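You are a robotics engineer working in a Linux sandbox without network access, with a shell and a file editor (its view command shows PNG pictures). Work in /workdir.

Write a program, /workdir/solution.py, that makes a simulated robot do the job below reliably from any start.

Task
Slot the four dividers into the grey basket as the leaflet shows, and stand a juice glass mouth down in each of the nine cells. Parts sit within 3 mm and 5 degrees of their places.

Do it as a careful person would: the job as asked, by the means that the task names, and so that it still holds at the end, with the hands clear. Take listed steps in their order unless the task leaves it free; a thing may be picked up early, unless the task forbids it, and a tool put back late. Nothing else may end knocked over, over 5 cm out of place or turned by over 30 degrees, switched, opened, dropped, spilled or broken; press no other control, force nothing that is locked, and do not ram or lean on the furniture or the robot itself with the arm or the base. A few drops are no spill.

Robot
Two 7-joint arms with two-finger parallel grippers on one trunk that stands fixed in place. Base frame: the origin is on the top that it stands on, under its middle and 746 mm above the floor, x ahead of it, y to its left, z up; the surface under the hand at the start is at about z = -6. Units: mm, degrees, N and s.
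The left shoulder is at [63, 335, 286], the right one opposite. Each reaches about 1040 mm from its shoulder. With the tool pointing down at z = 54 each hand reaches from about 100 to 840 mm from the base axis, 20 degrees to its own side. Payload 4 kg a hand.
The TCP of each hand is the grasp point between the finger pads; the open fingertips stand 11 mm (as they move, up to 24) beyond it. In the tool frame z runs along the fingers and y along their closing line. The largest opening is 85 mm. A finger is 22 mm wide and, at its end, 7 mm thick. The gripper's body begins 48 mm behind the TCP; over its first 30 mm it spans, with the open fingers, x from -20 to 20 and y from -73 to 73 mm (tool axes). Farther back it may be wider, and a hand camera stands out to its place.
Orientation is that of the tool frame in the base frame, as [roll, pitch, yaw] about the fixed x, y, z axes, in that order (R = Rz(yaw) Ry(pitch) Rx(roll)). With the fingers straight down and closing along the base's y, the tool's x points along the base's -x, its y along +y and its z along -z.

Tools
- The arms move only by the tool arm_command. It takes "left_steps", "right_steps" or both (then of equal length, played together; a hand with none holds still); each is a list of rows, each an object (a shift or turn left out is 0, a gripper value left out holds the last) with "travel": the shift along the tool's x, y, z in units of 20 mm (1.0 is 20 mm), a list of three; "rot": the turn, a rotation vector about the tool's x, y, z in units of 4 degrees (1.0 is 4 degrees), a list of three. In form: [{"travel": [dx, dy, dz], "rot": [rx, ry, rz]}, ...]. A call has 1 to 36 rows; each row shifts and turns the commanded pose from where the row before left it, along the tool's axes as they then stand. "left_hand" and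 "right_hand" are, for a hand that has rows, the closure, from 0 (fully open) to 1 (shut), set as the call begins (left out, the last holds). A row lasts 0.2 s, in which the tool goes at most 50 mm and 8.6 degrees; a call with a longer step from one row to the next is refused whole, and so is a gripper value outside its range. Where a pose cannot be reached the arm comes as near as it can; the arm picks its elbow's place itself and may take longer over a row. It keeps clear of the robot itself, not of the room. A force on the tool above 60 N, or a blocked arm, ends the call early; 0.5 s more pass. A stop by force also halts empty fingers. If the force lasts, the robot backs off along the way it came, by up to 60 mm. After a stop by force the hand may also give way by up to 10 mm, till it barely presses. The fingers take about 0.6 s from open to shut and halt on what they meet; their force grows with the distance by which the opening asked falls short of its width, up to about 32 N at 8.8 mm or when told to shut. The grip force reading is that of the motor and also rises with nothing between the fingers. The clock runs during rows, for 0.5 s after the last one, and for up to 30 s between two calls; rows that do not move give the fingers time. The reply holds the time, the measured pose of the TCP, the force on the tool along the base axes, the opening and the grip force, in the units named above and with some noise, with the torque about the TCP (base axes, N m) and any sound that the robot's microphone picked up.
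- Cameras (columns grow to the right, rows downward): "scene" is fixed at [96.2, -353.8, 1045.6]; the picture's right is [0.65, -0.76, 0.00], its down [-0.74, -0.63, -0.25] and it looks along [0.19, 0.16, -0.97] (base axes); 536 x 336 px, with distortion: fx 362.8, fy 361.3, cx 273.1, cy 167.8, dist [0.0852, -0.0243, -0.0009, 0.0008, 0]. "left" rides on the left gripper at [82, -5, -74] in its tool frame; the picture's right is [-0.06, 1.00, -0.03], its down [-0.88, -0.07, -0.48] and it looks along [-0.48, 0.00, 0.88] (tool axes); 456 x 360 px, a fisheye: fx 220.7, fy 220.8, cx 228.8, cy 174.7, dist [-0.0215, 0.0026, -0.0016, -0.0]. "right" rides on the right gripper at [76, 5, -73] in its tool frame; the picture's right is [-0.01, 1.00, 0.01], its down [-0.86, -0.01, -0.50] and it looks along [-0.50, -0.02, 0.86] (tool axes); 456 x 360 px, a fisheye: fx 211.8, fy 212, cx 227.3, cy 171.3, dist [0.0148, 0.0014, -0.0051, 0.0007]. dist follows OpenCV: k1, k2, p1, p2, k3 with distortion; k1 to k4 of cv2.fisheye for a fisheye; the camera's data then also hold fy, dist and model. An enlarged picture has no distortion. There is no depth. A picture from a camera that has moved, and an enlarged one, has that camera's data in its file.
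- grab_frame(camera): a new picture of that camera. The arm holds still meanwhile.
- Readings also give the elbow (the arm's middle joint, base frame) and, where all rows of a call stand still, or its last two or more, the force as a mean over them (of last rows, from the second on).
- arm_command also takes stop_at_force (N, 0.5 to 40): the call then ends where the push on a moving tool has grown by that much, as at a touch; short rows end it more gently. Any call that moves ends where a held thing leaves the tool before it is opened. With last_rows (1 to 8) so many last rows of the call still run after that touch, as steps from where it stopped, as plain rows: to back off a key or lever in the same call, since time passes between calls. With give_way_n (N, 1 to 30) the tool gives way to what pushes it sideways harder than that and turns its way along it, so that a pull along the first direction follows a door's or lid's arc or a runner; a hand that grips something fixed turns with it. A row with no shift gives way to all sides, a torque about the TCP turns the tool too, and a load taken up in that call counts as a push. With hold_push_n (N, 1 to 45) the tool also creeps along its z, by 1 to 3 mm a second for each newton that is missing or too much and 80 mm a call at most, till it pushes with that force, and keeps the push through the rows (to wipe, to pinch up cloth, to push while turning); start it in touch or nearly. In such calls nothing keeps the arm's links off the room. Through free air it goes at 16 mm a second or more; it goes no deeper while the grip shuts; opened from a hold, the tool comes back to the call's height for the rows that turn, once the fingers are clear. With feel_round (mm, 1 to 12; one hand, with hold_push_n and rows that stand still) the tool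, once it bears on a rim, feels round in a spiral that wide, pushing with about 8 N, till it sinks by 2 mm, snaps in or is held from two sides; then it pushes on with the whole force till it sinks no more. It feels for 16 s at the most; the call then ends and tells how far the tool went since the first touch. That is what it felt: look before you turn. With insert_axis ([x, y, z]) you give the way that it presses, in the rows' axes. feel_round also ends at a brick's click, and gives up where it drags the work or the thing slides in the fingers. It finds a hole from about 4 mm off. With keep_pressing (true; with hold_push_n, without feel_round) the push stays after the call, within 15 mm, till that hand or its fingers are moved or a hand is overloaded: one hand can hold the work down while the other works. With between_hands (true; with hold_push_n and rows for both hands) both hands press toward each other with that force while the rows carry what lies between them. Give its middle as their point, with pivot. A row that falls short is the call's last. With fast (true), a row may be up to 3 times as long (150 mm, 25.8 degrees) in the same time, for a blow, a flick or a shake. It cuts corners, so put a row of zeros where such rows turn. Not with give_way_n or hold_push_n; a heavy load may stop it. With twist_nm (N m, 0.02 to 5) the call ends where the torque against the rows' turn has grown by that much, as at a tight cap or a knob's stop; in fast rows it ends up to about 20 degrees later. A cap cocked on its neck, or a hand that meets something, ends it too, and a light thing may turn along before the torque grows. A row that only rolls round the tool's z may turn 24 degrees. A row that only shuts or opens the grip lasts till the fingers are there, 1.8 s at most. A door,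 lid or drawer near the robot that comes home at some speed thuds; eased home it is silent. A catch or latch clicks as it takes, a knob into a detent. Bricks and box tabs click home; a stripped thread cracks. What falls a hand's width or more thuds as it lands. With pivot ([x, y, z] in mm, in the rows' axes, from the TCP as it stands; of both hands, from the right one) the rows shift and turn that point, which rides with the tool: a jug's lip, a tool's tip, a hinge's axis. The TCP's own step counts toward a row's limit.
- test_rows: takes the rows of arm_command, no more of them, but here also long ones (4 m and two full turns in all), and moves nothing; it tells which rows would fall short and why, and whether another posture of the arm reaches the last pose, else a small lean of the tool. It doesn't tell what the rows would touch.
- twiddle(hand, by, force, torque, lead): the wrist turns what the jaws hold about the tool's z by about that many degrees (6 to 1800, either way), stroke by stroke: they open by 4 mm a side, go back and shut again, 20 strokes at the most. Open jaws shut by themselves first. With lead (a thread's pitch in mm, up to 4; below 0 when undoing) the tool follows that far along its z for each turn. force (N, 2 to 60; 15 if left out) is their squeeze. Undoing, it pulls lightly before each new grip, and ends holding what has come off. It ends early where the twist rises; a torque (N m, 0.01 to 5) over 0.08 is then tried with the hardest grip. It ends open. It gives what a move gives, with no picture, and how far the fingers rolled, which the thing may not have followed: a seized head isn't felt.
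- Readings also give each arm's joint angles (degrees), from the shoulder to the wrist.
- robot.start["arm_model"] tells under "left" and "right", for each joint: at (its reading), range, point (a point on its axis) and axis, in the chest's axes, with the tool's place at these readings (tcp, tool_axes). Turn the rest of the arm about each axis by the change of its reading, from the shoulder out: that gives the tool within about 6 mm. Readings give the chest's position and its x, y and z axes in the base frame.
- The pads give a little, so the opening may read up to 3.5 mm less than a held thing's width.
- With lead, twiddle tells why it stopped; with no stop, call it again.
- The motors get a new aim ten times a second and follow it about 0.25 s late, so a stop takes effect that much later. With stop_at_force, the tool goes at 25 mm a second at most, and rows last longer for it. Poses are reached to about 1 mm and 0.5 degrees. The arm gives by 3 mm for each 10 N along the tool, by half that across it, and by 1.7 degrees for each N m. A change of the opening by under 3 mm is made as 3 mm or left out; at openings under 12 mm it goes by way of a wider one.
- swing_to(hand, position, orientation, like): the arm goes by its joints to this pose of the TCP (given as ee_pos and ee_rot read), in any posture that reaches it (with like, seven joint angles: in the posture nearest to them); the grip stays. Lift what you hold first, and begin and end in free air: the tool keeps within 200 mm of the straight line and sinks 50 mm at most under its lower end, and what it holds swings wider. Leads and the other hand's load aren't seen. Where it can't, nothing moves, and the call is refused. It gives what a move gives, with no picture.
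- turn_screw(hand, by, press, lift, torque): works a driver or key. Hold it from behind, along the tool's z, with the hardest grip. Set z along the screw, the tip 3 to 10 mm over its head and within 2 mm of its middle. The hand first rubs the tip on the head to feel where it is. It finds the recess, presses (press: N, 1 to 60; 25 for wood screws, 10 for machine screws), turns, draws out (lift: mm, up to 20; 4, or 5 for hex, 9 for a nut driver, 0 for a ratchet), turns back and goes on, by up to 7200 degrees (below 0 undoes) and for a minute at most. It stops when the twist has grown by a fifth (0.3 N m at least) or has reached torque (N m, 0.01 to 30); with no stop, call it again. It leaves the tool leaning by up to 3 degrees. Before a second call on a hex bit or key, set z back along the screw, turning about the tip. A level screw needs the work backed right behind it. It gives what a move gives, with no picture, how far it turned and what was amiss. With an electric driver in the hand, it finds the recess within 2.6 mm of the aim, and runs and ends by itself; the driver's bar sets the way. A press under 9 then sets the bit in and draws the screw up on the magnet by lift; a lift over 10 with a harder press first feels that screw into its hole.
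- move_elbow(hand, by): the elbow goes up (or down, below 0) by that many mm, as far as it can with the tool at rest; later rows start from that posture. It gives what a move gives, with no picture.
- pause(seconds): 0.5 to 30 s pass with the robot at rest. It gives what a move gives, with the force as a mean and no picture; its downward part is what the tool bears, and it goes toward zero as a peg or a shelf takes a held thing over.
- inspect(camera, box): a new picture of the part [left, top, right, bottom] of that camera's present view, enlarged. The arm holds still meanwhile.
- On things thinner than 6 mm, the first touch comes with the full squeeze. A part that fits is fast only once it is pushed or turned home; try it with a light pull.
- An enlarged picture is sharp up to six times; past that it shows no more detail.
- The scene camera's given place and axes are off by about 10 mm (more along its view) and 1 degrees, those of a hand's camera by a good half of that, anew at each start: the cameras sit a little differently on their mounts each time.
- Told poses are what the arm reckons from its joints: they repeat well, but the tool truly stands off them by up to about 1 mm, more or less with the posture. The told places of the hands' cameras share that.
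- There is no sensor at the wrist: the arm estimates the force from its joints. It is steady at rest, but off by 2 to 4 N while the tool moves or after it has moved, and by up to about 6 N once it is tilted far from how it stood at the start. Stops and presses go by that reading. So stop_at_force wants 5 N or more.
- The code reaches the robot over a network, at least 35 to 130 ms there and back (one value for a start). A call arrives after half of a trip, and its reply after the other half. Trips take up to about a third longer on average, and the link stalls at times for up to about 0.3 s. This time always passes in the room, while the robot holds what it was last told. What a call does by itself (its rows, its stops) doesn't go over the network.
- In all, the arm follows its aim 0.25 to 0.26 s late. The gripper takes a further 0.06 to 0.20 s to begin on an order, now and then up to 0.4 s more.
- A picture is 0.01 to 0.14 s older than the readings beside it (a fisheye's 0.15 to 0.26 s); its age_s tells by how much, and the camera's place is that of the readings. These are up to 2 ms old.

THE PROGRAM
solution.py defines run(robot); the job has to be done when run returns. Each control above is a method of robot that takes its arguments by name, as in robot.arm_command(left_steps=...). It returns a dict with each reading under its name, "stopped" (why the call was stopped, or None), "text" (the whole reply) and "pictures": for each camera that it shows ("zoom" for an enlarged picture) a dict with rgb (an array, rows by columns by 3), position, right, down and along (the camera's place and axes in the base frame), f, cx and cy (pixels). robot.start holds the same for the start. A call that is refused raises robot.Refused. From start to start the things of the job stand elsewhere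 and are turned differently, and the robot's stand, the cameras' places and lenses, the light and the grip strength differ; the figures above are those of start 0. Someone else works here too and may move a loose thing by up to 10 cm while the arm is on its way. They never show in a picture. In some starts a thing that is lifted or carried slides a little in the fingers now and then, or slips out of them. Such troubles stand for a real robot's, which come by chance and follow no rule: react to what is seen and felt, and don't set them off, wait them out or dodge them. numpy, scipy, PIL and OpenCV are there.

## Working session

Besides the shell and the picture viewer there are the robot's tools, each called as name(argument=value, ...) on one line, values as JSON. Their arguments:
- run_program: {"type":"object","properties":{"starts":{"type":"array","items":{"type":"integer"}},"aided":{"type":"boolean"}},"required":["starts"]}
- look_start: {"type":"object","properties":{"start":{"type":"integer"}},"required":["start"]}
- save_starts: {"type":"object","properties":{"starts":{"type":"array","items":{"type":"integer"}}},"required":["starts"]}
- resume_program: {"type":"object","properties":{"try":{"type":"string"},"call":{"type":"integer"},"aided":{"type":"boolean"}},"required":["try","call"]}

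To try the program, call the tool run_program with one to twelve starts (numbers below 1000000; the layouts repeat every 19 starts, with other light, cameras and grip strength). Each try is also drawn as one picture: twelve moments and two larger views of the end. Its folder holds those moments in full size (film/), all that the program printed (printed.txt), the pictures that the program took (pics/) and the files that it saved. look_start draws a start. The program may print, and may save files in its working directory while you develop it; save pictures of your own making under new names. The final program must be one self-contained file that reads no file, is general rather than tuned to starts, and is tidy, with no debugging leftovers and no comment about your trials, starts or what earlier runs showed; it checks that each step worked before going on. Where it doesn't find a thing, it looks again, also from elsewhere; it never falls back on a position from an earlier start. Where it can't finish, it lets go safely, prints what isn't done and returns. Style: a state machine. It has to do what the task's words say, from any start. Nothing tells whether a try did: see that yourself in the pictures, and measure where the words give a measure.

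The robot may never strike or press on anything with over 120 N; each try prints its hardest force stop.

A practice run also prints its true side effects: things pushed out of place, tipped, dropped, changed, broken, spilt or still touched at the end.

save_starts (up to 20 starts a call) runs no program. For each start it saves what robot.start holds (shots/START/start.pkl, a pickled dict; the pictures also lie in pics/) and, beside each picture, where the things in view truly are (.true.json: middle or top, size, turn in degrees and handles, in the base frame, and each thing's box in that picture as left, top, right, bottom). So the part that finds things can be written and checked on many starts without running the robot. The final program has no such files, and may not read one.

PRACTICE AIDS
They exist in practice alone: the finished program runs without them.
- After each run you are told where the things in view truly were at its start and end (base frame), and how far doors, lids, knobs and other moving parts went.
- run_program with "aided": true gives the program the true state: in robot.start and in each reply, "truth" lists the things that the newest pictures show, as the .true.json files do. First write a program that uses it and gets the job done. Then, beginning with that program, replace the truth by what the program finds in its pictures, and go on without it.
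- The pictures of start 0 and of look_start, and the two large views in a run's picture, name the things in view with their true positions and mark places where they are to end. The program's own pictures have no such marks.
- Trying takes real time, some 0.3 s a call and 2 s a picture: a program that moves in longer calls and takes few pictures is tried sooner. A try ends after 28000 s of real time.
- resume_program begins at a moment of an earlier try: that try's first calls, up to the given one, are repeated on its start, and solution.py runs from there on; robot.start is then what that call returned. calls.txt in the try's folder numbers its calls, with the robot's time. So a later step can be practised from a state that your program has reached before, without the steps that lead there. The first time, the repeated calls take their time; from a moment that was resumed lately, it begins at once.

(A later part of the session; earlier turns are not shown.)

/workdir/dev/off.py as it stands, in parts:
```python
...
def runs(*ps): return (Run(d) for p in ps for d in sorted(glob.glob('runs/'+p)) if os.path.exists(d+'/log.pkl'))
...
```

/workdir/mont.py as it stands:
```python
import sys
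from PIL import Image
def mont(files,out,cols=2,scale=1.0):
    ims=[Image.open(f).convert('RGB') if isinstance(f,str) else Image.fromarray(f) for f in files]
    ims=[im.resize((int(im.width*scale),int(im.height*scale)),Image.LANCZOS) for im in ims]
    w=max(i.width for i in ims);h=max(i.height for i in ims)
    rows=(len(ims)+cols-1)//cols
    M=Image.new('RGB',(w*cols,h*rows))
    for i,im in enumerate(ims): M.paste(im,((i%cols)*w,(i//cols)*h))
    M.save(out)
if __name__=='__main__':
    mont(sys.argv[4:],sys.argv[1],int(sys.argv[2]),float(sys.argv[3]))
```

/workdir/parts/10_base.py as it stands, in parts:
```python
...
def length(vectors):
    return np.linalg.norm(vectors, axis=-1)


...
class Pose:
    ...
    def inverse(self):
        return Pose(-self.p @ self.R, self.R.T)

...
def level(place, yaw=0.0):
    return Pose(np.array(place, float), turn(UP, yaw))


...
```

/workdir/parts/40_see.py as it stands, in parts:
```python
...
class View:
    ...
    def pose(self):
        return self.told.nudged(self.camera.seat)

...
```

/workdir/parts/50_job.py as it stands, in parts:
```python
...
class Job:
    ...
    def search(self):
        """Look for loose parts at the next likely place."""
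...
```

```bash
cd /workdir && for s in 29 30 31 32 33 34 35 37; do echo -n "$s $(stat -c %y runs/015_start$s/trace.txt | cut -c12-19) cpu $(grep STATE runs/015_start$s/trace.txt | tail -1 | sed 's/.*cpu//') | "; done; echo; tail -22 runs/015_start37/trace.txt | cut -c1-150 | head -18; cat > dev/e1.py <<'EOF'
# error budget of glass placements, in the hand's level frame
from off import *
import re
A=[]
for r in runs(*sys.argv[2:]):
    seats=[np.array(re.search(r'\[(.*?)\]',l)[1].split(),float) for l in open(r.d+'/trace.txt') if '# SEAT' in l and 'glass' in l];k=0
    def tr(m,name,p):
        T=[np.array(t['centre']) for t in r.L[m['views'][0]]['truth'] or [] if t['name']==name];return min(T,key=lambda c:length((c-p)[:2]))*[1,1,0] if T else np.full(3,np.nan)
    for i,m in enumerate(r.M):
        if m['kind']!='juice glass': continue
        if m['tag']=='confirm': c=m
        if m['tag']=='align': a=m
        if m['tag']=='verify' and m['span'][2]<10:
            R=a['pose'].R;f=lambda v:(v@R)[:2];B=m['basket'];sl=r.slots[m['slot']]
            ce=((c['got'].p-tr(c,'juice glass',c['got'].p))@c['got'].R)[:2]
            place=level(tr(m,'glass basket',B.p),r.M[-1]['basket'].yaw)@sl.pose.p
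            be=f((a['basket']@sl.pose).p-place);ih=(a['pose'].inverse()@a['got'].p)
            fin=f(tr(m,'juice glass',place)-place);ver=f(m['got'].p-m['pose'].p)
            I=[x for x in r.M[i:] if x['tag']=='inspect' and x['kind']=='juice glass' and x['span'][2]<10 and length(x['pose'].p-m['pose'].p)<9]
            ins=f(I[0]['got'].p-I[0]['pose'].p) if I else [np.nan]*2
            l=r.L[m['views'][0]];lean=-l['read'][l['side']+'_ee_rot'][1]
            row=[*ce,*be,*ih[:2],*seats[k][:2],*fin,*ver,*ins,lean,ih[2]-7];k+=1;A.append(row)
            if length(fin)>float(sys.argv[1]): print(r.name,m['slot'],l['side'][0],round(lean),'conf',ce,'bask',be,'hand',ih-[0,0,7],'seat',seats[k-1][:2],'TRUE',fin,'ver',ver,'ins',ins)
A=np.array(A);np.save('/tmp/A.npy',A);A=A[np.isfinite(A).all(1)&(abs(A[:,2:4]).max(1)<3.2)]
for j,n in enumerate('conf bask hand seat true ver ins'.split()): print(n,'mean',A[:,2*j:2*j+2].mean(0)*10,'std',A[:,2*j:2*j+2].std(0)*10)
print('ver-true',(A[:,10:12]-A[:,8:10]).std(0)*10,'ins-true',(A[:,12:14]-A[:,8:10]).std(0)*10,'ver-ins',(A[:,10:12]-A[:,12:14]).std(0)*10,len(A))
for ax in 0,1:
    for t,n in((8,'true'),(10,'ver')):
        X=np.c_[A[:,4+ax],A[:,6+ax],A[:,14]/20,A[:,15]/10,np.ones(len(A))];w=np.linalg.lstsq(X,A[:,t+ax],rcond=None)[0];print(n,'xy'[ax],'~ hand seat lean slide 1:',w*10,'res',round((A[:,t+ax]-X@w).std(),2))
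EOF
python3 dev/e1.py 1.9 '015*' | tr -s ' '
```

```text
29 00:03:42 cpu  385 | 30 23:58:43 cpu  306 | 31 23:59:16 cpu  306 | 32 00:06:31 cpu  491 | 33 00:04:25 cpu  461 | 34 00:00:26 cpu  325 | 35 00:01:29 cpu  339 | 37 23:33:25 cpu  7 | 
31 swing left t 74.5 [211.   -4.9 368.2] [-169.8    3.4  156.7] F [-2.7  0.5  0. ] w 85.2 dq 1.0 [ -3   6 -68  94   0  74 138] [ 95 341 705]
32 swing left t 77.5 [200.1  40.1 289.9] [-180.     0.2  179.8] F [-1.2 -2.4 -1. ] w 85.2 dq 1.0 [ -55  -13 -103  105  -13   72  135] [ -8 256 695]
33 swing left t 81.4 [344.2   0.2 177.4] [-179.9  -35.1  -90.1] F [-2.8  0.3  0.5] w 85.2 dq 1.0 [-110  -30 -118  124  -75   64  128] [122 120 645]
34 arm_c left t 82.2 [344.1   0.1 177.5] [-179.8  -35.1  -90.2] F [-2.8  0.3  0.5] w 85.2 T [ -4 -64  33]
35 pic 6
36 pic 7
37 swing left t 86.5 [344.7 -15.4 153. ] [179.9  -5.  -89.9] F [-1.6 -0.4 -0.1] w 85.2 dq 4.0 [-111  -30 -146  103  -26   52   68] [121 127 650]
38 arm_c left t 87.3 [344.6 -15.5 153.1] [179.9  -5.  -89.9] F [-1.6 -0.3 -0.1] w 85.2 T [  4 -37  11]
39 pic 8
40 pic 9
41 swing left t 93.9 [290.2 -50.  172.2] [180. -15. -15.] F [-1.8 -0.6 -1.2] w 85.2 dq 0.0 [ -92  -24 -146  109   -5   39  -40] [ 49 153 668]
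42 arm_c left t 94.7 [290.4 -49.9 172. ] [180.  -14.9 -15. ] F [-1.9 -0.6 -1.2] w 85.2 T [  4 -41  18]
43 pic 10
44 pic 11
45 swing left t 100.4 [200.2  39.7 289.7] [-179.8    0.1    0.2] F [ 0.2 -0.3 -0.2] w 85.2 dq 1.0 [-51 -21 -90 104 -22  77 -34] [-50 213 675]
46 swing left t 104.0 [199.9 320.1 290.3] [180.   -0.1  45. ] F [-0.5  1.1 -1.1] w 85.2 dq 2.0 [-45 -28 -24 126 -11  80 -20] [-83 196 658]
47 swing right t 116.5 [199.9 -40.  289.6] [-180.   -25.    44.7] F [-0.1 -1.8  1.5] w 85.2 dq 2.0 [-11 -29 -53 124 -30  51  16] [-146 -299  651]
48 swing_to right REFUSED it found no way there; nothing moved [200. 240. 290.] [ 61.4  45.1 -39.1  49.8  26.5  92.   89.8]
015_29 4 l 24 conf [-0.7 -0.1] bask [-0.6 -0.5] hand [-1.3 0.4 0.3] seat [-0.4 0.3] TRUE [-1.9 -0.2] ver [-0.8 0.2] ins [-1.2 0.3]
015_29 7 r 24 conf [-0.4 -0.1] bask [-1.2 -1. ] hand [ 0.8 -0.2 0.1] seat [-0.6 0.2] TRUE [-2. -0.] ver [-0.5 0.2] ins [-0.7 0.2]
015_30 6 r 24 conf [-0.9 -0.8] bask [-0.3 0.3] hand [ 0.4 -0.8 0.2] seat [0.1 0.2] TRUE [0.9 1.9] ver [0.6 0.8] ins [0.7 0.9]
015_30 8 r 24 conf [-0.7 -0.4] bask [-0.3 0.5] hand [ 0.7 -0.8 -0.1] seat [1.2 0.1] TRUE [1.5 1.2] ver [1.3 0.5] ins [1.5 0.5]
015_30 9 r 34 conf [ 0.1 -0.3] bask [0.1 0.3] hand [ 0.5 -1. 0.7] seat [1. 0.] TRUE [2. 1.3] ver [1.3 0.6] ins [1.5 0.7]
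015_31 5 l 34 conf [ 1.9 -0.1] bask [ 1. -0.8] hand [-0.6 -0.1 -0.4] seat [-1.2 -0. ] TRUE [-1.7 1. ] ver [-1.5 0.7] ins [-1.6 0.8]
015_32 4 r 34 conf [-1.2 -0.3] bask [-1.1 -2. ] hand [-0. 0.3 -6. ] seat [-1.4 -0.3] TRUE [-2.5 -2. ] ver [-1.5 -1.6] ins [-1.3 -1.6]
015_32 11 l 24 conf [ 0.8 -0.8] bask [-0.1 0.1] hand [-1.2 -0.9 -0.4] seat [-1.2 0.6] TRUE [-2. 2.7] ver [-2. 1.7] ins [-2.1 1.7]
015_33 11 l 24 conf [-0.5 0.1] bask [ 1.6 -0.2] hand [1.6 0.3 0.6] seat [0.6 0.3] TRUE [ 2.1 -0.3] ver [1.9 0. ] ins [1.8 0.3]
015_34 5 l 24 conf [-0.1 -0.9] bask [-1.1 -1.5] hand [-0.3 -0.6 0.4] seat [-1.2 0.1] TRUE [-2.3 0.3] ver [-1.9 0.5] ins [-2. 0.6]
015_34 6 l 34 conf [ 0.3 -1.1] bask [-1. -1.1] hand [-1.4 -0.5 -0.5] seat [-1.3 0.2] TRUE [-2.6 0.5] ver [-2.3 0.4] ins [-2.1 0.5]
015_35 4 l 24 conf [-0.6 0.5] bask [0. 0.1] hand [ 1.7 -1.4 0.8] seat [ 0.6 -0.4] TRUE [2.1 0.5] ver [ 2.3 -0. ] ins [2.4 0.2]
015_35 11 l 12 conf [ 0. -0.3] bask [0.7 1.1] hand [ 0.9 -0.4 -1.1] seat [0.7 0.6] TRUE [1.6 2.5] ver [1.6 0.8] ins [1.5 1.1]
conf mean [ 1.2 -4.4] std [7.2 5.2]
bask mean [ 1. -3.8] std [8.5 8.1]
hand mean [ 1.4 -3.8] std [6.4 4.7]
seat mean [-0.9 1. ] std [7.1 2.9]
true mean [-0.1 3.4] std [12. 8.2]
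ver mean [1. 1.2] std [10.7 5. ]
ins mean [0.6 1.8] std [10.4 4.9]
ver-true [7.2 5.8] ins-true [5.1 5.2] ver-ins [5.7 2.5] 61
true x ~ hand seat lean slide 1: [ 5.1 12.9 5.9 3.7 -6.8] res 0.59
ver x ~ hand seat lean slide 1: [ 7.2 8.9 2.8 1.3 -2.6] res 0.62
true y ~ hand seat lean slide 1: [-8.9 9.8 -1.5 -7. 0.9] res 0.63
ver y ~ hand seat lean slide 1: [-4.6 7.7 -0.3 -1.3 -0.9] res 0.39
```

```bash
cd /workdir && ls && wc -l parts/*.py dev/*.py && cat mk.sh && cat parts/10_base.py parts/20_kin.py
```

```text
__pycache__
dev
m_left.png
m_right.png
m_scene.png
mk.sh
mont.py
parts
pics
runs
shots
solution.py
start0
summ.py
v.png
    91 parts/10_base.py
    74 parts/20_kin.py
   315 parts/30_arm.py
   344 parts/40_see.py
   121 parts/45_find.py
   400 parts/50_job.py
   123 dev/aided2.py
    10 dev/b1.py
    10 dev/b2.py
     9 dev/c1.py
    12 dev/c2.py
     7 dev/c3.py
    18 dev/chk.py
    30 dev/dbg.py
    75 dev/dbg2.py
    29 dev/e1.py
     9 dev/ed.py
    12 dev/f1.py
    14 dev/f2.py
    46 dev/fake.py
    34 dev/g1.py
     9 dev/g2.py
    12 dev/i1.py
    14 dev/i2.py
    16 dev/k1.py
    10 dev/mv.py
    41 dev/off.py
    25 dev/p1.py
     9 dev/pick.py
    11 dev/rp.py
     8 dev/show.py
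    25 dev/sl.py
    12 dev/slides.py
     7 dev/sm.py
     4 dev/t1.py
    39 dev/vlib.py
    37 dev/xlib.py
    20 dev/z1.py
  2082 total
#!/bin/sh
cd /workdir; cat parts/[1-5]*.py > solution.py; [ "$1" = final ] || cat dev/dbg2.py >> solution.py; python3 -m py_compile solution.py; wc -l solution.py
"""Slot four dividers into the glass basket and stand a glass mouth down in each of its nine cells.

Lengths are in mm, angles in degrees, places in the robot's base frame.
"""
import functools
import heapq
import itertools
from dataclasses import dataclass, replace
from enum import Enum, auto

import cv2
import numpy as np
from scipy import ndimage
from scipy.optimize import least_squares
from scipy.spatial.transform import Rotation

UP = np.array([0.0, 0.0, 1.0])


class Trouble(Exception):
    """A step did not work."""


def wrap(angle, period=360.0):
    return (angle + period / 2) % period - period / 2


def heading(yaw):
    return np.array([np.cos(np.radians(yaw)), np.sin(np.radians(yaw)), 0.0])


def length(vectors):
    return np.linalg.norm(vectors, axis=-1)


def unit(vectors):
    return vectors / np.maximum(length(vectors), 1e-9)[..., None]


def turn(axis, angle):
    """Rotation matrices about one unit axis, for one angle or an array of angles."""
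    cross = np.cross(np.eye(3), axis)
    angle = np.radians(np.asarray(angle, float))[..., None, None]
    return np.eye(3) + np.sin(angle) * cross + (1 - np.cos(angle)) * (cross @ cross)


@dataclass(frozen=True)
class Pose:
    """A frame: its origin, and its axes as columns."""
    p: np.ndarray
    R: np.ndarray

    def __matmul__(self, other):
        if isinstance(other, Pose):
            return Pose(self @ other.p, self.R @ other.R)
        return np.asarray(other, float) @ self.R.T + self.p

    def inverse(self):
        return Pose(-self.p @ self.R, self.R.T)

    def shifted(self, by):
        return Pose(self.p + by, self.R)

    def raised(self, by):
        return self.shifted(by * UP)

    def nudged(self, six):
        """This frame shifted along, and turned about, its own axes."""
        return self @ Pose(np.asarray(six[:3], float), Rotation.from_rotvec(six[3:], degrees=True).as_matrix())

    def angle_to(self, other):
        return np.degrees(Rotation.from_matrix(self.R.T @ other.R).magnitude())

    @property
    def yaw(self):
        return np.degrees(np.arctan2(self.R[1, 0], self.R[0, 0]))


def level(place, yaw=0.0):
    return Pose(np.array(place, float), turn(UP, yaw))


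def corners(pose, half, depth=0.0):
    """The corners of a square box that hangs from a frame."""
    return pose @ list(itertools.product((-half, half), (-half, half), (-depth, 0)))


def pointing_down(place, yaw, lean=0.0):
    """A tool pose with the camera on the side `yaw`; `lean` tips the wrist away from that side."""
    return Pose(np.array(place, float), Rotation.from_euler("xyz", [180, -lean, yaw], degrees=True).as_matrix())


# ---------------------------------------------------------------- kinematics

class Kinematics:
    """Forward and inverse kinematics of one arm, for many postures at once."""

    def __init__(self, start, side):
        model = start["arm_model"][side]
        chest = Pose(np.array(start["chest position"]), np.array(start["chest axes"]).T)
        self.zero = np.array(model["at"])
        self.limits = np.array(model["range"])
        self.points = chest @ model["point"]
        self.axes = unit(np.array(model["axis"]) @ chest.R.T)
        self.tool = chest @ Pose(np.array(model["tcp"]), np.array(model["tool_axes"]).T)
        points, axes, tcp, tool_axes = (a[0] for a in self.forward(np.zeros((1, 7))))
        self.senses = np.sign(axes.sum(1))
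        self.upright_tool = tool_axes
        self.shoulder = np.array([*points[0, :2], points[1, 2]])
        self.upper, self.fore, self.hand = np.diff([*points[[1, 3, 5], 2], tcp[2]])

    def forward(self, joints):
        """The joints' places and axes, the TCP and the tool's axes."""
        R = np.tile(np.eye(3), (len(joints), 1, 1))
        place = np.tile(self.points[0], (len(joints), 1))
        places, axes = [], []
        for k, link in enumerate(np.diff([*self.points, self.tool.p], axis=0)):
            places.append(place)
            axes.append(R @ self.axes[k])
            R = R @ turn(self.axes[k], joints[:, k] - self.zero[k])
            place = place + R @ link
        return np.stack(places, 1), np.stack(axes, 1), place, R @ self.tool.R

    def solve(self, joints, p, R, rounds=3):
        """The postures nearest to `joints` that reach the poses (p, R), and which of them do."""
        for left in range(rounds, -1, -1):
            places, axes, tcp, tool_axes = self.forward(joints)
            miss = np.hstack([(p - tcp) / self.hand, np.cross(tool_axes, R, axis=-2).sum(-1) / 2])
            if not left:
                return joints, length(miss) < 0.01
            jacobian = np.concatenate([np.cross(axes, tcp[:, None] - places) / self.hand, axes], 2)
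            normal = jacobian.transpose(0, 2, 1) @ jacobian + 1e-3 * np.eye(6)
            joints = joints + np.degrees(jacobian @ np.linalg.solve(normal, miss[..., None]))[..., 0]

    def postures(self, p, R, swivel, flipped):
        """Postures for the poses (p, R), and which of them reach.

        The elbow is swung by `swivel` from its highest place; `flipped` turns the shoulder the other way round.
        """
        reach = p - self.hand * R[:, :, 2] - self.shoulder
        span, along = length(reach)[:, None], unit(reach)
        ahead = np.minimum((self.upper ** 2 - self.fore ** 2 + span ** 2) / (2 * span), self.upper - 1)
        high = unit(UP - along * along[:, 2:])
        swivel = np.radians(swivel)[:, None]
        out = high * np.cos(swivel) + np.cross(along, high) * np.sin(swivel)
        elbow = ahead * along + np.sqrt(self.upper ** 2 - ahead ** 2) * out
        upper, fore = unit(elbow), unit(reach - elbow)
        hinge = unit(np.cross(upper, fore))
        bend = np.degrees(np.arccos(np.clip((upper * fore).sum(1), -1, 1)))
        upper_axes = np.stack([np.cross(hinge, upper), hinge, upper], 2)
        wrist_axes = np.stack([np.cross(hinge, fore), hinge, fore], 1) @ R @ self.upright_tool.T
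        joints = np.column_stack([*self.zyz(upper_axes), bend, *self.zyz(wrist_axes)]) * self.senses
        joints[flipped, :3] = joints[flipped, :3] * [1, -1, 1] + [180, 0, 180]
        joints, reached = self.solve(joints, p, R)
        return wrap(joints), reached

    @staticmethod
    def zyz(R):
        return np.degrees([np.arctan2(R[:, 1, 2], R[:, 0, 2]), np.arccos(np.clip(R[:, 2, 2], -1, 1)),
                           np.arctan2(R[:, 2, 1], -R[:, 2, 0])])

    def slack(self, joints):
        """How far each joint is from the nearer end of its range."""
        return np.minimum(joints - self.limits[:, 0], self.limits[:, 1] - joints)
```

```bash
cd /workdir && cat parts/30_arm.py
```

```text
# ---------------------------------------------------------------- moving the arms

SIDE_ROOM = 545          # the arms keep within this of the middle of the work, sideways
LOW_ROOM = (335, 595)    # beyond this x they keep below this z, for the shelves
CLUTTER_TOP = 100        # nothing on the bench but the leaflet is higher
ARM_GAP = 30             # between the two arms
POST_RADIUS = 55         # of the mast and the shoulders' columns
SWIVELS = np.arange(-105, 106, 15)
HAND_BALLS = np.array([  # x, y, z, radius in the tool frame
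    [0, 0, -255, 48], [0, 0, -205, 48], [0, 0, -155, 48], [0, 0, -105, 44], [50, 0, -160, 40],
    [0, 45, -60, 27], [0, -45, -60, 27], [80, 0, -80, 30], [0, 0, 5, 20]], float)
CAMERA_PLACE = np.array([80.0, 0.0, -74.0])
FINGER_WIDTH = 22
WIDE_OPEN = 85
NO_LOAD = np.zeros((0, 4))


def fingertip(opening):
    """How far the fingertips stand beyond the TCP."""
    return 24 - 13 * (max(opening, 0) / 85) ** 2.3


def finger_points(opening):
    """Points on the outside of the fingers and their knuckles, in the tool frame."""
    return np.array([[x, side * (opening / 2 + out), fingertip(opening) - back] for side in (-1, 1)
                     for x in (-FINGER_WIDTH / 2, 0, FINGER_WIDTH / 2)
                     for out, back in ((0, 0), (7, 0), (9, 15), (11, 30), (25, 42), (40, 60))])


class Room:
    """The space that the arms allow themselves at a bench between walls and under shelves."""

    def __init__(self):
        self.middle = None

    def clearance(self, centres, radii):
        x, y, z = np.moveaxis(centres, -1, 0)
        left, right, leaflet = 415, -415, 480
        if self.middle is not None:
            left, right = max(left, self.middle[1] + SIDE_ROOM), min(right, self.middle[1] - SIDE_ROOM)
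            leaflet = max(leaflet, self.middle[0] + 140)
        before, below = LOW_ROOM[0] - 0.12 * abs(y) - x, LOW_ROOM[1] - z
        shelf = np.where((before > 0) & (below > 0), np.hypot(before, below), np.maximum(before, below))
        stand = np.maximum(0.81 * (leaflet - x) + 0.59 * z, z - 275)
        if self.middle is not None:
            stand = np.maximum(stand, abs(y - self.middle[1]) - 300)
        stand = np.where(z < CLUTTER_TOP, np.inf, stand)
        return (np.minimum.reduce([left - y, y - right, shelf, stand, 770 - x, x + 260]) - radii).min(-1)


class Arm:
    """One arm: its readings, the pose that it was told to take, and safe ways of moving it."""

    def __init__(self, robot, side, room):
        self.robot, self.side, self.room = robot, side, room
        self.outward = 1 if side == "left" else -1
        self.kinematics = Kinematics(robot.start, side)
        self.other = None
        self.load = NO_LOAD
        self.parked = False
        self.refused = []
        self.sore_spots = np.zeros((0, 3))
        self.read(robot.start)
        self.aim = self.pose

    def read(self, reply):
        def own(name):
            return np.array(reply[f"{self.side}_{name}"], float)

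        self.pose = Pose(own("ee_pos"), Rotation.from_euler("xyz", own("ee_rot"), degrees=True).as_matrix())
        self.joints, self.force = own("joint angles"), own("ft_force")
        self.width = float(own("grip_width"))
        self.report = reply["text"]

    # Judging postures.

    def balls(self, joints, load=NO_LOAD):
        """Balls that cover the arm in each posture: centres, radii, and the TCP."""
        places, _, tcp, tool_axes = self.kinematics.forward(joints)
        shoulder, elbow, wrist = places[:, 1], places[:, 3], places[:, 5]
        links = [shoulder + (elbow - shoulder) * t for t in (0.4, 0.6, 0.8, 1.0)]
        links += [elbow + (wrist - elbow) * t for t in (0.25, 0.5, 0.75, 1.0)]
        hand = np.vstack([HAND_BALLS, load])
        centres = np.concatenate([np.stack(links, 1), tcp[:, None] + hand[:, :3] @ tool_axes.transpose(0, 2, 1)], 1)
        return centres, np.array([52, 52, 56, 72, 52, 46, 46, 56, *hand[:, 3]]), tcp

    def clearances(self, joints, load=NO_LOAD):
        """Per posture: the gaps to the room and to the robot's stand, the lowest point, and the TCP."""
        centres, radii, tcp = self.balls(joints, load)
        room = self.room.clearance(centres, radii)
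        for spot in self.sore_spots:
            room = np.minimum(room, (length(centres - spot) - radii).min(1))
        gaps = [length(centres[..., :2]) - POST_RADIUS]
        for arm in (self, self.other):
            offset = centres - arm.kinematics.shoulder
            gaps.append(np.hypot(length(offset[..., :2]), np.maximum(offset[..., 2], 0)) - POST_RADIUS)
        return room, (np.minimum.reduce(gaps) - radii).min(1), (centres[..., 2] - radii).min(1), tcp

    def elbow_room(self, joints, other_joints, load=NO_LOAD):
        """Per posture: the gap to the other arm in any of its postures."""
        centres, radii, _ = self.balls(joints, load)
        others, other_radii, _ = self.other.balls(np.atleast_2d(other_joints), self.other.load)
        return np.min([(length(centres[:, :, None] - other) - other_radii).min(2) - radii for other in others], (0, 2))

    def strain(self, joints):
        """How awkward each posture is; infinite where it is not allowed."""
        room, itself, _, _ = self.clearances(joints)
        slack = self.kinematics.slack(joints)
        cost = (np.maximum(40 - room, 0) + np.maximum(25 - itself, 0) + 1.5 * np.maximum(18 - slack, 0).sum(1)
                + np.maximum(25 - abs(joints[:, 5]), 0) + np.maximum(45 - joints[:, 3], 0))
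        return np.where((room > 0) & (itself > 0) & (slack.min(1) > 3), cost, np.inf)

    def options(self, poses, height=None):
        """Postures from which each pose is reached by sinking straight down from `height`.

        Gives the strains [pose, choice] and the postures [pose, choice, joint] at that height.
        """
        swivels, flips = (a.ravel() for a in np.broadcast_arrays(SWIVELS, [[[False], [True]]] * len(poses)))
        p = np.repeat([pose.p for pose in poses], 2 * len(SWIVELS), 0)
        R = np.repeat([pose.R for pose in poses], 2 * len(SWIVELS), 0)
        rise = 0 * p if height is None else (height - p[:, 2:]) * UP
        top, reached = self.kinematics.postures(p + rise, R, swivels, flips)
        costs = np.where(reached, self.strain(top), np.inf)
        kept = np.isfinite(costs)
        lower = top[kept]
        for share in () if height is None else (0.5, 0.0):
            lower, reached = self.kinematics.solve(lower, (p + share * rise)[kept], R[kept])
            costs[kept] = np.maximum(costs[kept], np.where(reached, self.strain(lower), np.inf))
        return (costs + 0.05 * abs(swivels)).reshape(len(poses), -1), top.reshape(len(poses), -1, 7)

    @staticmethod
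    def effort(a, b):
        return 0.1 * abs(a - b).max(-1) + 0.02 * abs(a - b).sum(-1)

    # Long moves, by the joints.

    def free_ways(self, starts, ends):
        """Which straight ways in joint space are no tighter than their ends, or else free."""
        starts, ends = np.broadcast_arrays(np.atleast_2d(starts), np.atleast_2d(ends))
        share = np.linspace(0, 1, 21)[None, :, None]
        joints = starts[:, None] * (1 - share) + ends[:, None] * share
        joints = joints.reshape(-1, 7)
        measures = self.elbow_room(joints, self.other.joints, self.load), *self.clearances(joints, self.load)
        *gaps, tcp = (a.reshape(len(starts), 21, *a.shape[1:]) for a in measures)
        free = np.ones(len(starts), bool)
        for gap, wanted in zip(gaps, (ARM_GAP, 10, 20, CLUTTER_TOP + 10)):
            free &= gap.min(1) >= np.minimum(wanted, gap[:, [0, -1]].min(1) - 2)
        for posture in self.refused:
            free &= abs(joints - posture)[:, :6].max(1).reshape(-1, 21)[:, 1:].min(1) > 8
        chord = unit(tcp[:, -1:] - tcp[:, :1])
        bow = length(np.cross(tcp - tcp[:, :1], chord)).max(1)
        return free & (bow < 170) & (tcp[..., 2].min(1) > tcp[:, [0, -1], 2].min(1) - 40)

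    def stopovers(self):
        """Easy postures all over the bench, high enough to carry things."""
        poses = [pointing_down([x, self.outward * y, z], yaw, lean)
                 for x, z in ((200, 290), (280, 215), (420, 205)) for y in (-240, -100, 40, 180, 320, 420, 520)
                 for yaw in range(0, 360, 45) for lean in (0, 25)]
        costs, postures = self.options(poses)
        return postures[costs < 35]

    def route(self, goal):
        """The postures to pass on the way to `goal`, or None: a best-first search over the stopovers."""
        if self.free_ways(self.joints, goal)[0]:
            return []
        stops = self.stopovers()
        home, ahead = self.free_ways(stops, goal), self.effort(stops, goal)
        unseen = np.arange(len(stops))
        frontier = [(0.0, 0.0, [])]
        for _ in range(200 if home.any() else 0):
            if not frontier or not len(unseen):
                break
            _, spent, path = heapq.heappop(frontier)
            here = stops[path[-1]] if path else self.joints
            steps = self.effort(stops, here) + 2
            near = unseen[np.argsort(steps[unseen] + 0.5 * ahead[unseen])[:80 if path else 500]]
            near = near[self.free_ways(here, stops[near])]
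            if home[near].any():
                return self.shortened([*stops[path], stops[min(near[home[near]], key=(steps + ahead).item)]], goal)
            unseen = np.setdiff1d(unseen, near)
            for k in near:
                heapq.heappush(frontier, (0.3 * (spent + steps[k]) + ahead[k], spent + steps[k], [*path, k]))
        return None

    def shortened(self, stops, goal):
        kept, left = [self.joints], [*stops, goal]
        while left:
            farthest = np.flatnonzero(self.free_ways(kept[-1], np.array(left)))[-1]
            kept, left = [*kept, left[farthest]], left[farthest + 1:]
        return kept[1:-1]

    def swing(self, joints, pose=None, halvings=2):
        """Go straight to a posture, in shorter parts if need be; False if the robot refuses."""
        if pose is None:
            _, _, tcp, tool_axes = self.kinematics.forward(joints[None])
            pose = Pose(tcp[0], tool_axes[0])
        before = self.joints
        try:
            reply = self.robot.swing_to(hand=self.side, position=pose.p.tolist(), like=joints.tolist(),
                                        orientation=Rotation.from_matrix(pose.R).as_euler("xyz", degrees=True).tolist())
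        except self.robot.Refused:
            if halvings:
                return self.swing((before + joints) / 2, None, halvings - 1) and self.swing(joints, pose, halvings - 1)
            self.refused.append(joints)
            return False
        self.read(reply)
        self.aim = pose
        if reply["stopped"]:
            self.aim = self.pose
            self.note_bump(reply["stopped"], joints - before)
            raise Trouble(reply["stopped"])
        return True

    def follow_route(self, joints, pose=None):
        self.refused = []
        for _ in range(4):
            stops = self.route(joints)
            if stops is None:
                break
            if all(self.swing(stop) for stop in stops) and self.swing(joints, pose):
                return True
        return False

    def note_bump(self, why, way):
        """Remember where a link met the room, so that later postures keep off that spot."""
        if "something outside" in why:
            centres, radii, _ = self.balls(np.array([self.joints, self.joints + way / max(abs(way).max(), 1)]))
            balls = [3] if "upper arm" in why else [5, 7]
            spots = centres[0, balls] + unit(centres[1, balls] - centres[0, balls]) * radii[balls, None]
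            self.sore_spots = np.vstack([self.sore_spots, spots])

    def travel(self, joints, pose):
        """Go to a pose in a given posture; False if there is no way."""
        lowered, _ = self.kinematics.solve(joints[None], pose.p[None] - 140 * UP, pose.R[None])
        self.other.park(joints, *lowered)
        if self.elbow_room(np.array([joints, *lowered]), self.other.joints).min() < ARM_GAP:
            return False
        self.parked = False
        return self.follow_route(joints, pose)

    def reach(self, poses, height=None, extra=0.0):
        """Go to the easiest of the poses, or to `height` over it, and give its index."""
        costs, postures = self.options(poses, height)
        costs = costs + np.reshape(extra, (-1, 1)) + self.effort(postures, self.joints)
        for _ in range(8):
            which = np.unravel_index(costs.argmin(), costs.shape)
            if np.isinf(costs[which]):
                break
            pose = poses[which[0]]
            if self.travel(postures[which], pose if height is None else pose.raised(height - pose.p[2])):
                return which[0]
            costs[abs(postures - postures[which]).max(-1) < 25] = np.inf
        raise Trouble(f"the {self.side} arm finds no safe way to {np.round(poses[0].p)}")

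    # Short moves, along straight lines.

    def rows(self, poses, step):
        rows, here = [], self.aim
        for pose in poses:
            spin = Rotation.from_matrix(here.R.T @ pose.R).as_rotvec(degrees=True)
            count = int(max(1, np.ceil(length(pose.p - here.p) / step), np.ceil(length(spin) / 6)))
            for k in range(count):
                axes = here.R @ Rotation.from_rotvec(spin * k / count, degrees=True).as_matrix()
                rows.append({"travel": ((pose.p - here.p) @ axes / count / 20).tolist(),
                             "rot": (spin / count / 4).tolist()})
            here = pose
        return rows

    def can_glide(self, *poses):
        return "fall short" not in self.robot.test_rows(**{f"{self.side}_steps": self.rows(poses, 40)})["text"]

    def glide(self, *poses, step=25, rest=0, touch=None, opening=None):
        """Move through the poses. With `touch` (N) the move may end at a contact, and then gives True."""
        rows = self.rows(poses, step) + [{}] * rest
        settings = {} if touch is None else {"stop_at_force": touch}
        if opening is not None:
            settings[f"{self.side}_hand"] = float(np.clip(1 - opening / 85, 0, 1))
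        origin, before = self.aim, self.joints
        for first in range(0, len(rows), 36):
            reply = self.robot.arm_command(**{f"{self.side}_steps": rows[first:first + 36]}, **settings)
            self.read(reply)
            if reply["stopped"] and "as much as was asked" in reply["stopped"]:
                way = unit(poses[-1].p - origin.p)
                self.aim = Pose(origin.p + way * ((self.pose.p - origin.p) @ way), poses[-1].R)
                return True
            if reply["stopped"] or "out of reach" in reply["text"]:
                self.aim = self.pose
                self.note_bump(reply["stopped"] or "", self.joints - before)
                raise Trouble(reply["stopped"] or "a pose is out of reach")
        self.aim = poses[-1]
        return False

    def grip(self, opening):
        self.glide(self.aim, rest=1, opening=opening)

    def rise(self, lowest=CLUTTER_TOP + 25, step=25):
        """Lift the hand straight up till it and its load clear the things on the bench."""
        missing = lowest - self.clearances(self.joints[None], self.load)[2][0]
        if missing > 3:
            self.glide(self.aim.raised(missing), step=step)

    def park(self, *other_goals):
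        """Get out of the way of the other arm as it stands and in its goal postures, on the arm's own side."""
        busy = [self.other.joints, *other_goals]
        if self.parked and self.elbow_room(self.joints[None], busy)[0] > 2 * ARM_GAP:
            return
        self.rise()
        postures = self.stopovers()
        places, _, tcp, _ = self.kinematics.forward(postures)
        aside = self.outward * np.array([tcp[:, 1], places[:, 5, 1]])
        wanted = 330 + max(0, 0 if self.room.middle is None else self.outward * self.room.middle[1])
        costs = (self.strain(postures) + self.effort(postures, self.joints) + 0.15 * tcp[:, 0]
                 + 0.4 * np.maximum(wanted - aside, 0).sum(0) + 2 * np.maximum(100 - self.elbow_room(postures, busy), 0))
        self.parked = any(self.follow_route(goal) for goal in postures[np.argsort(costs)[:24:3]])
```

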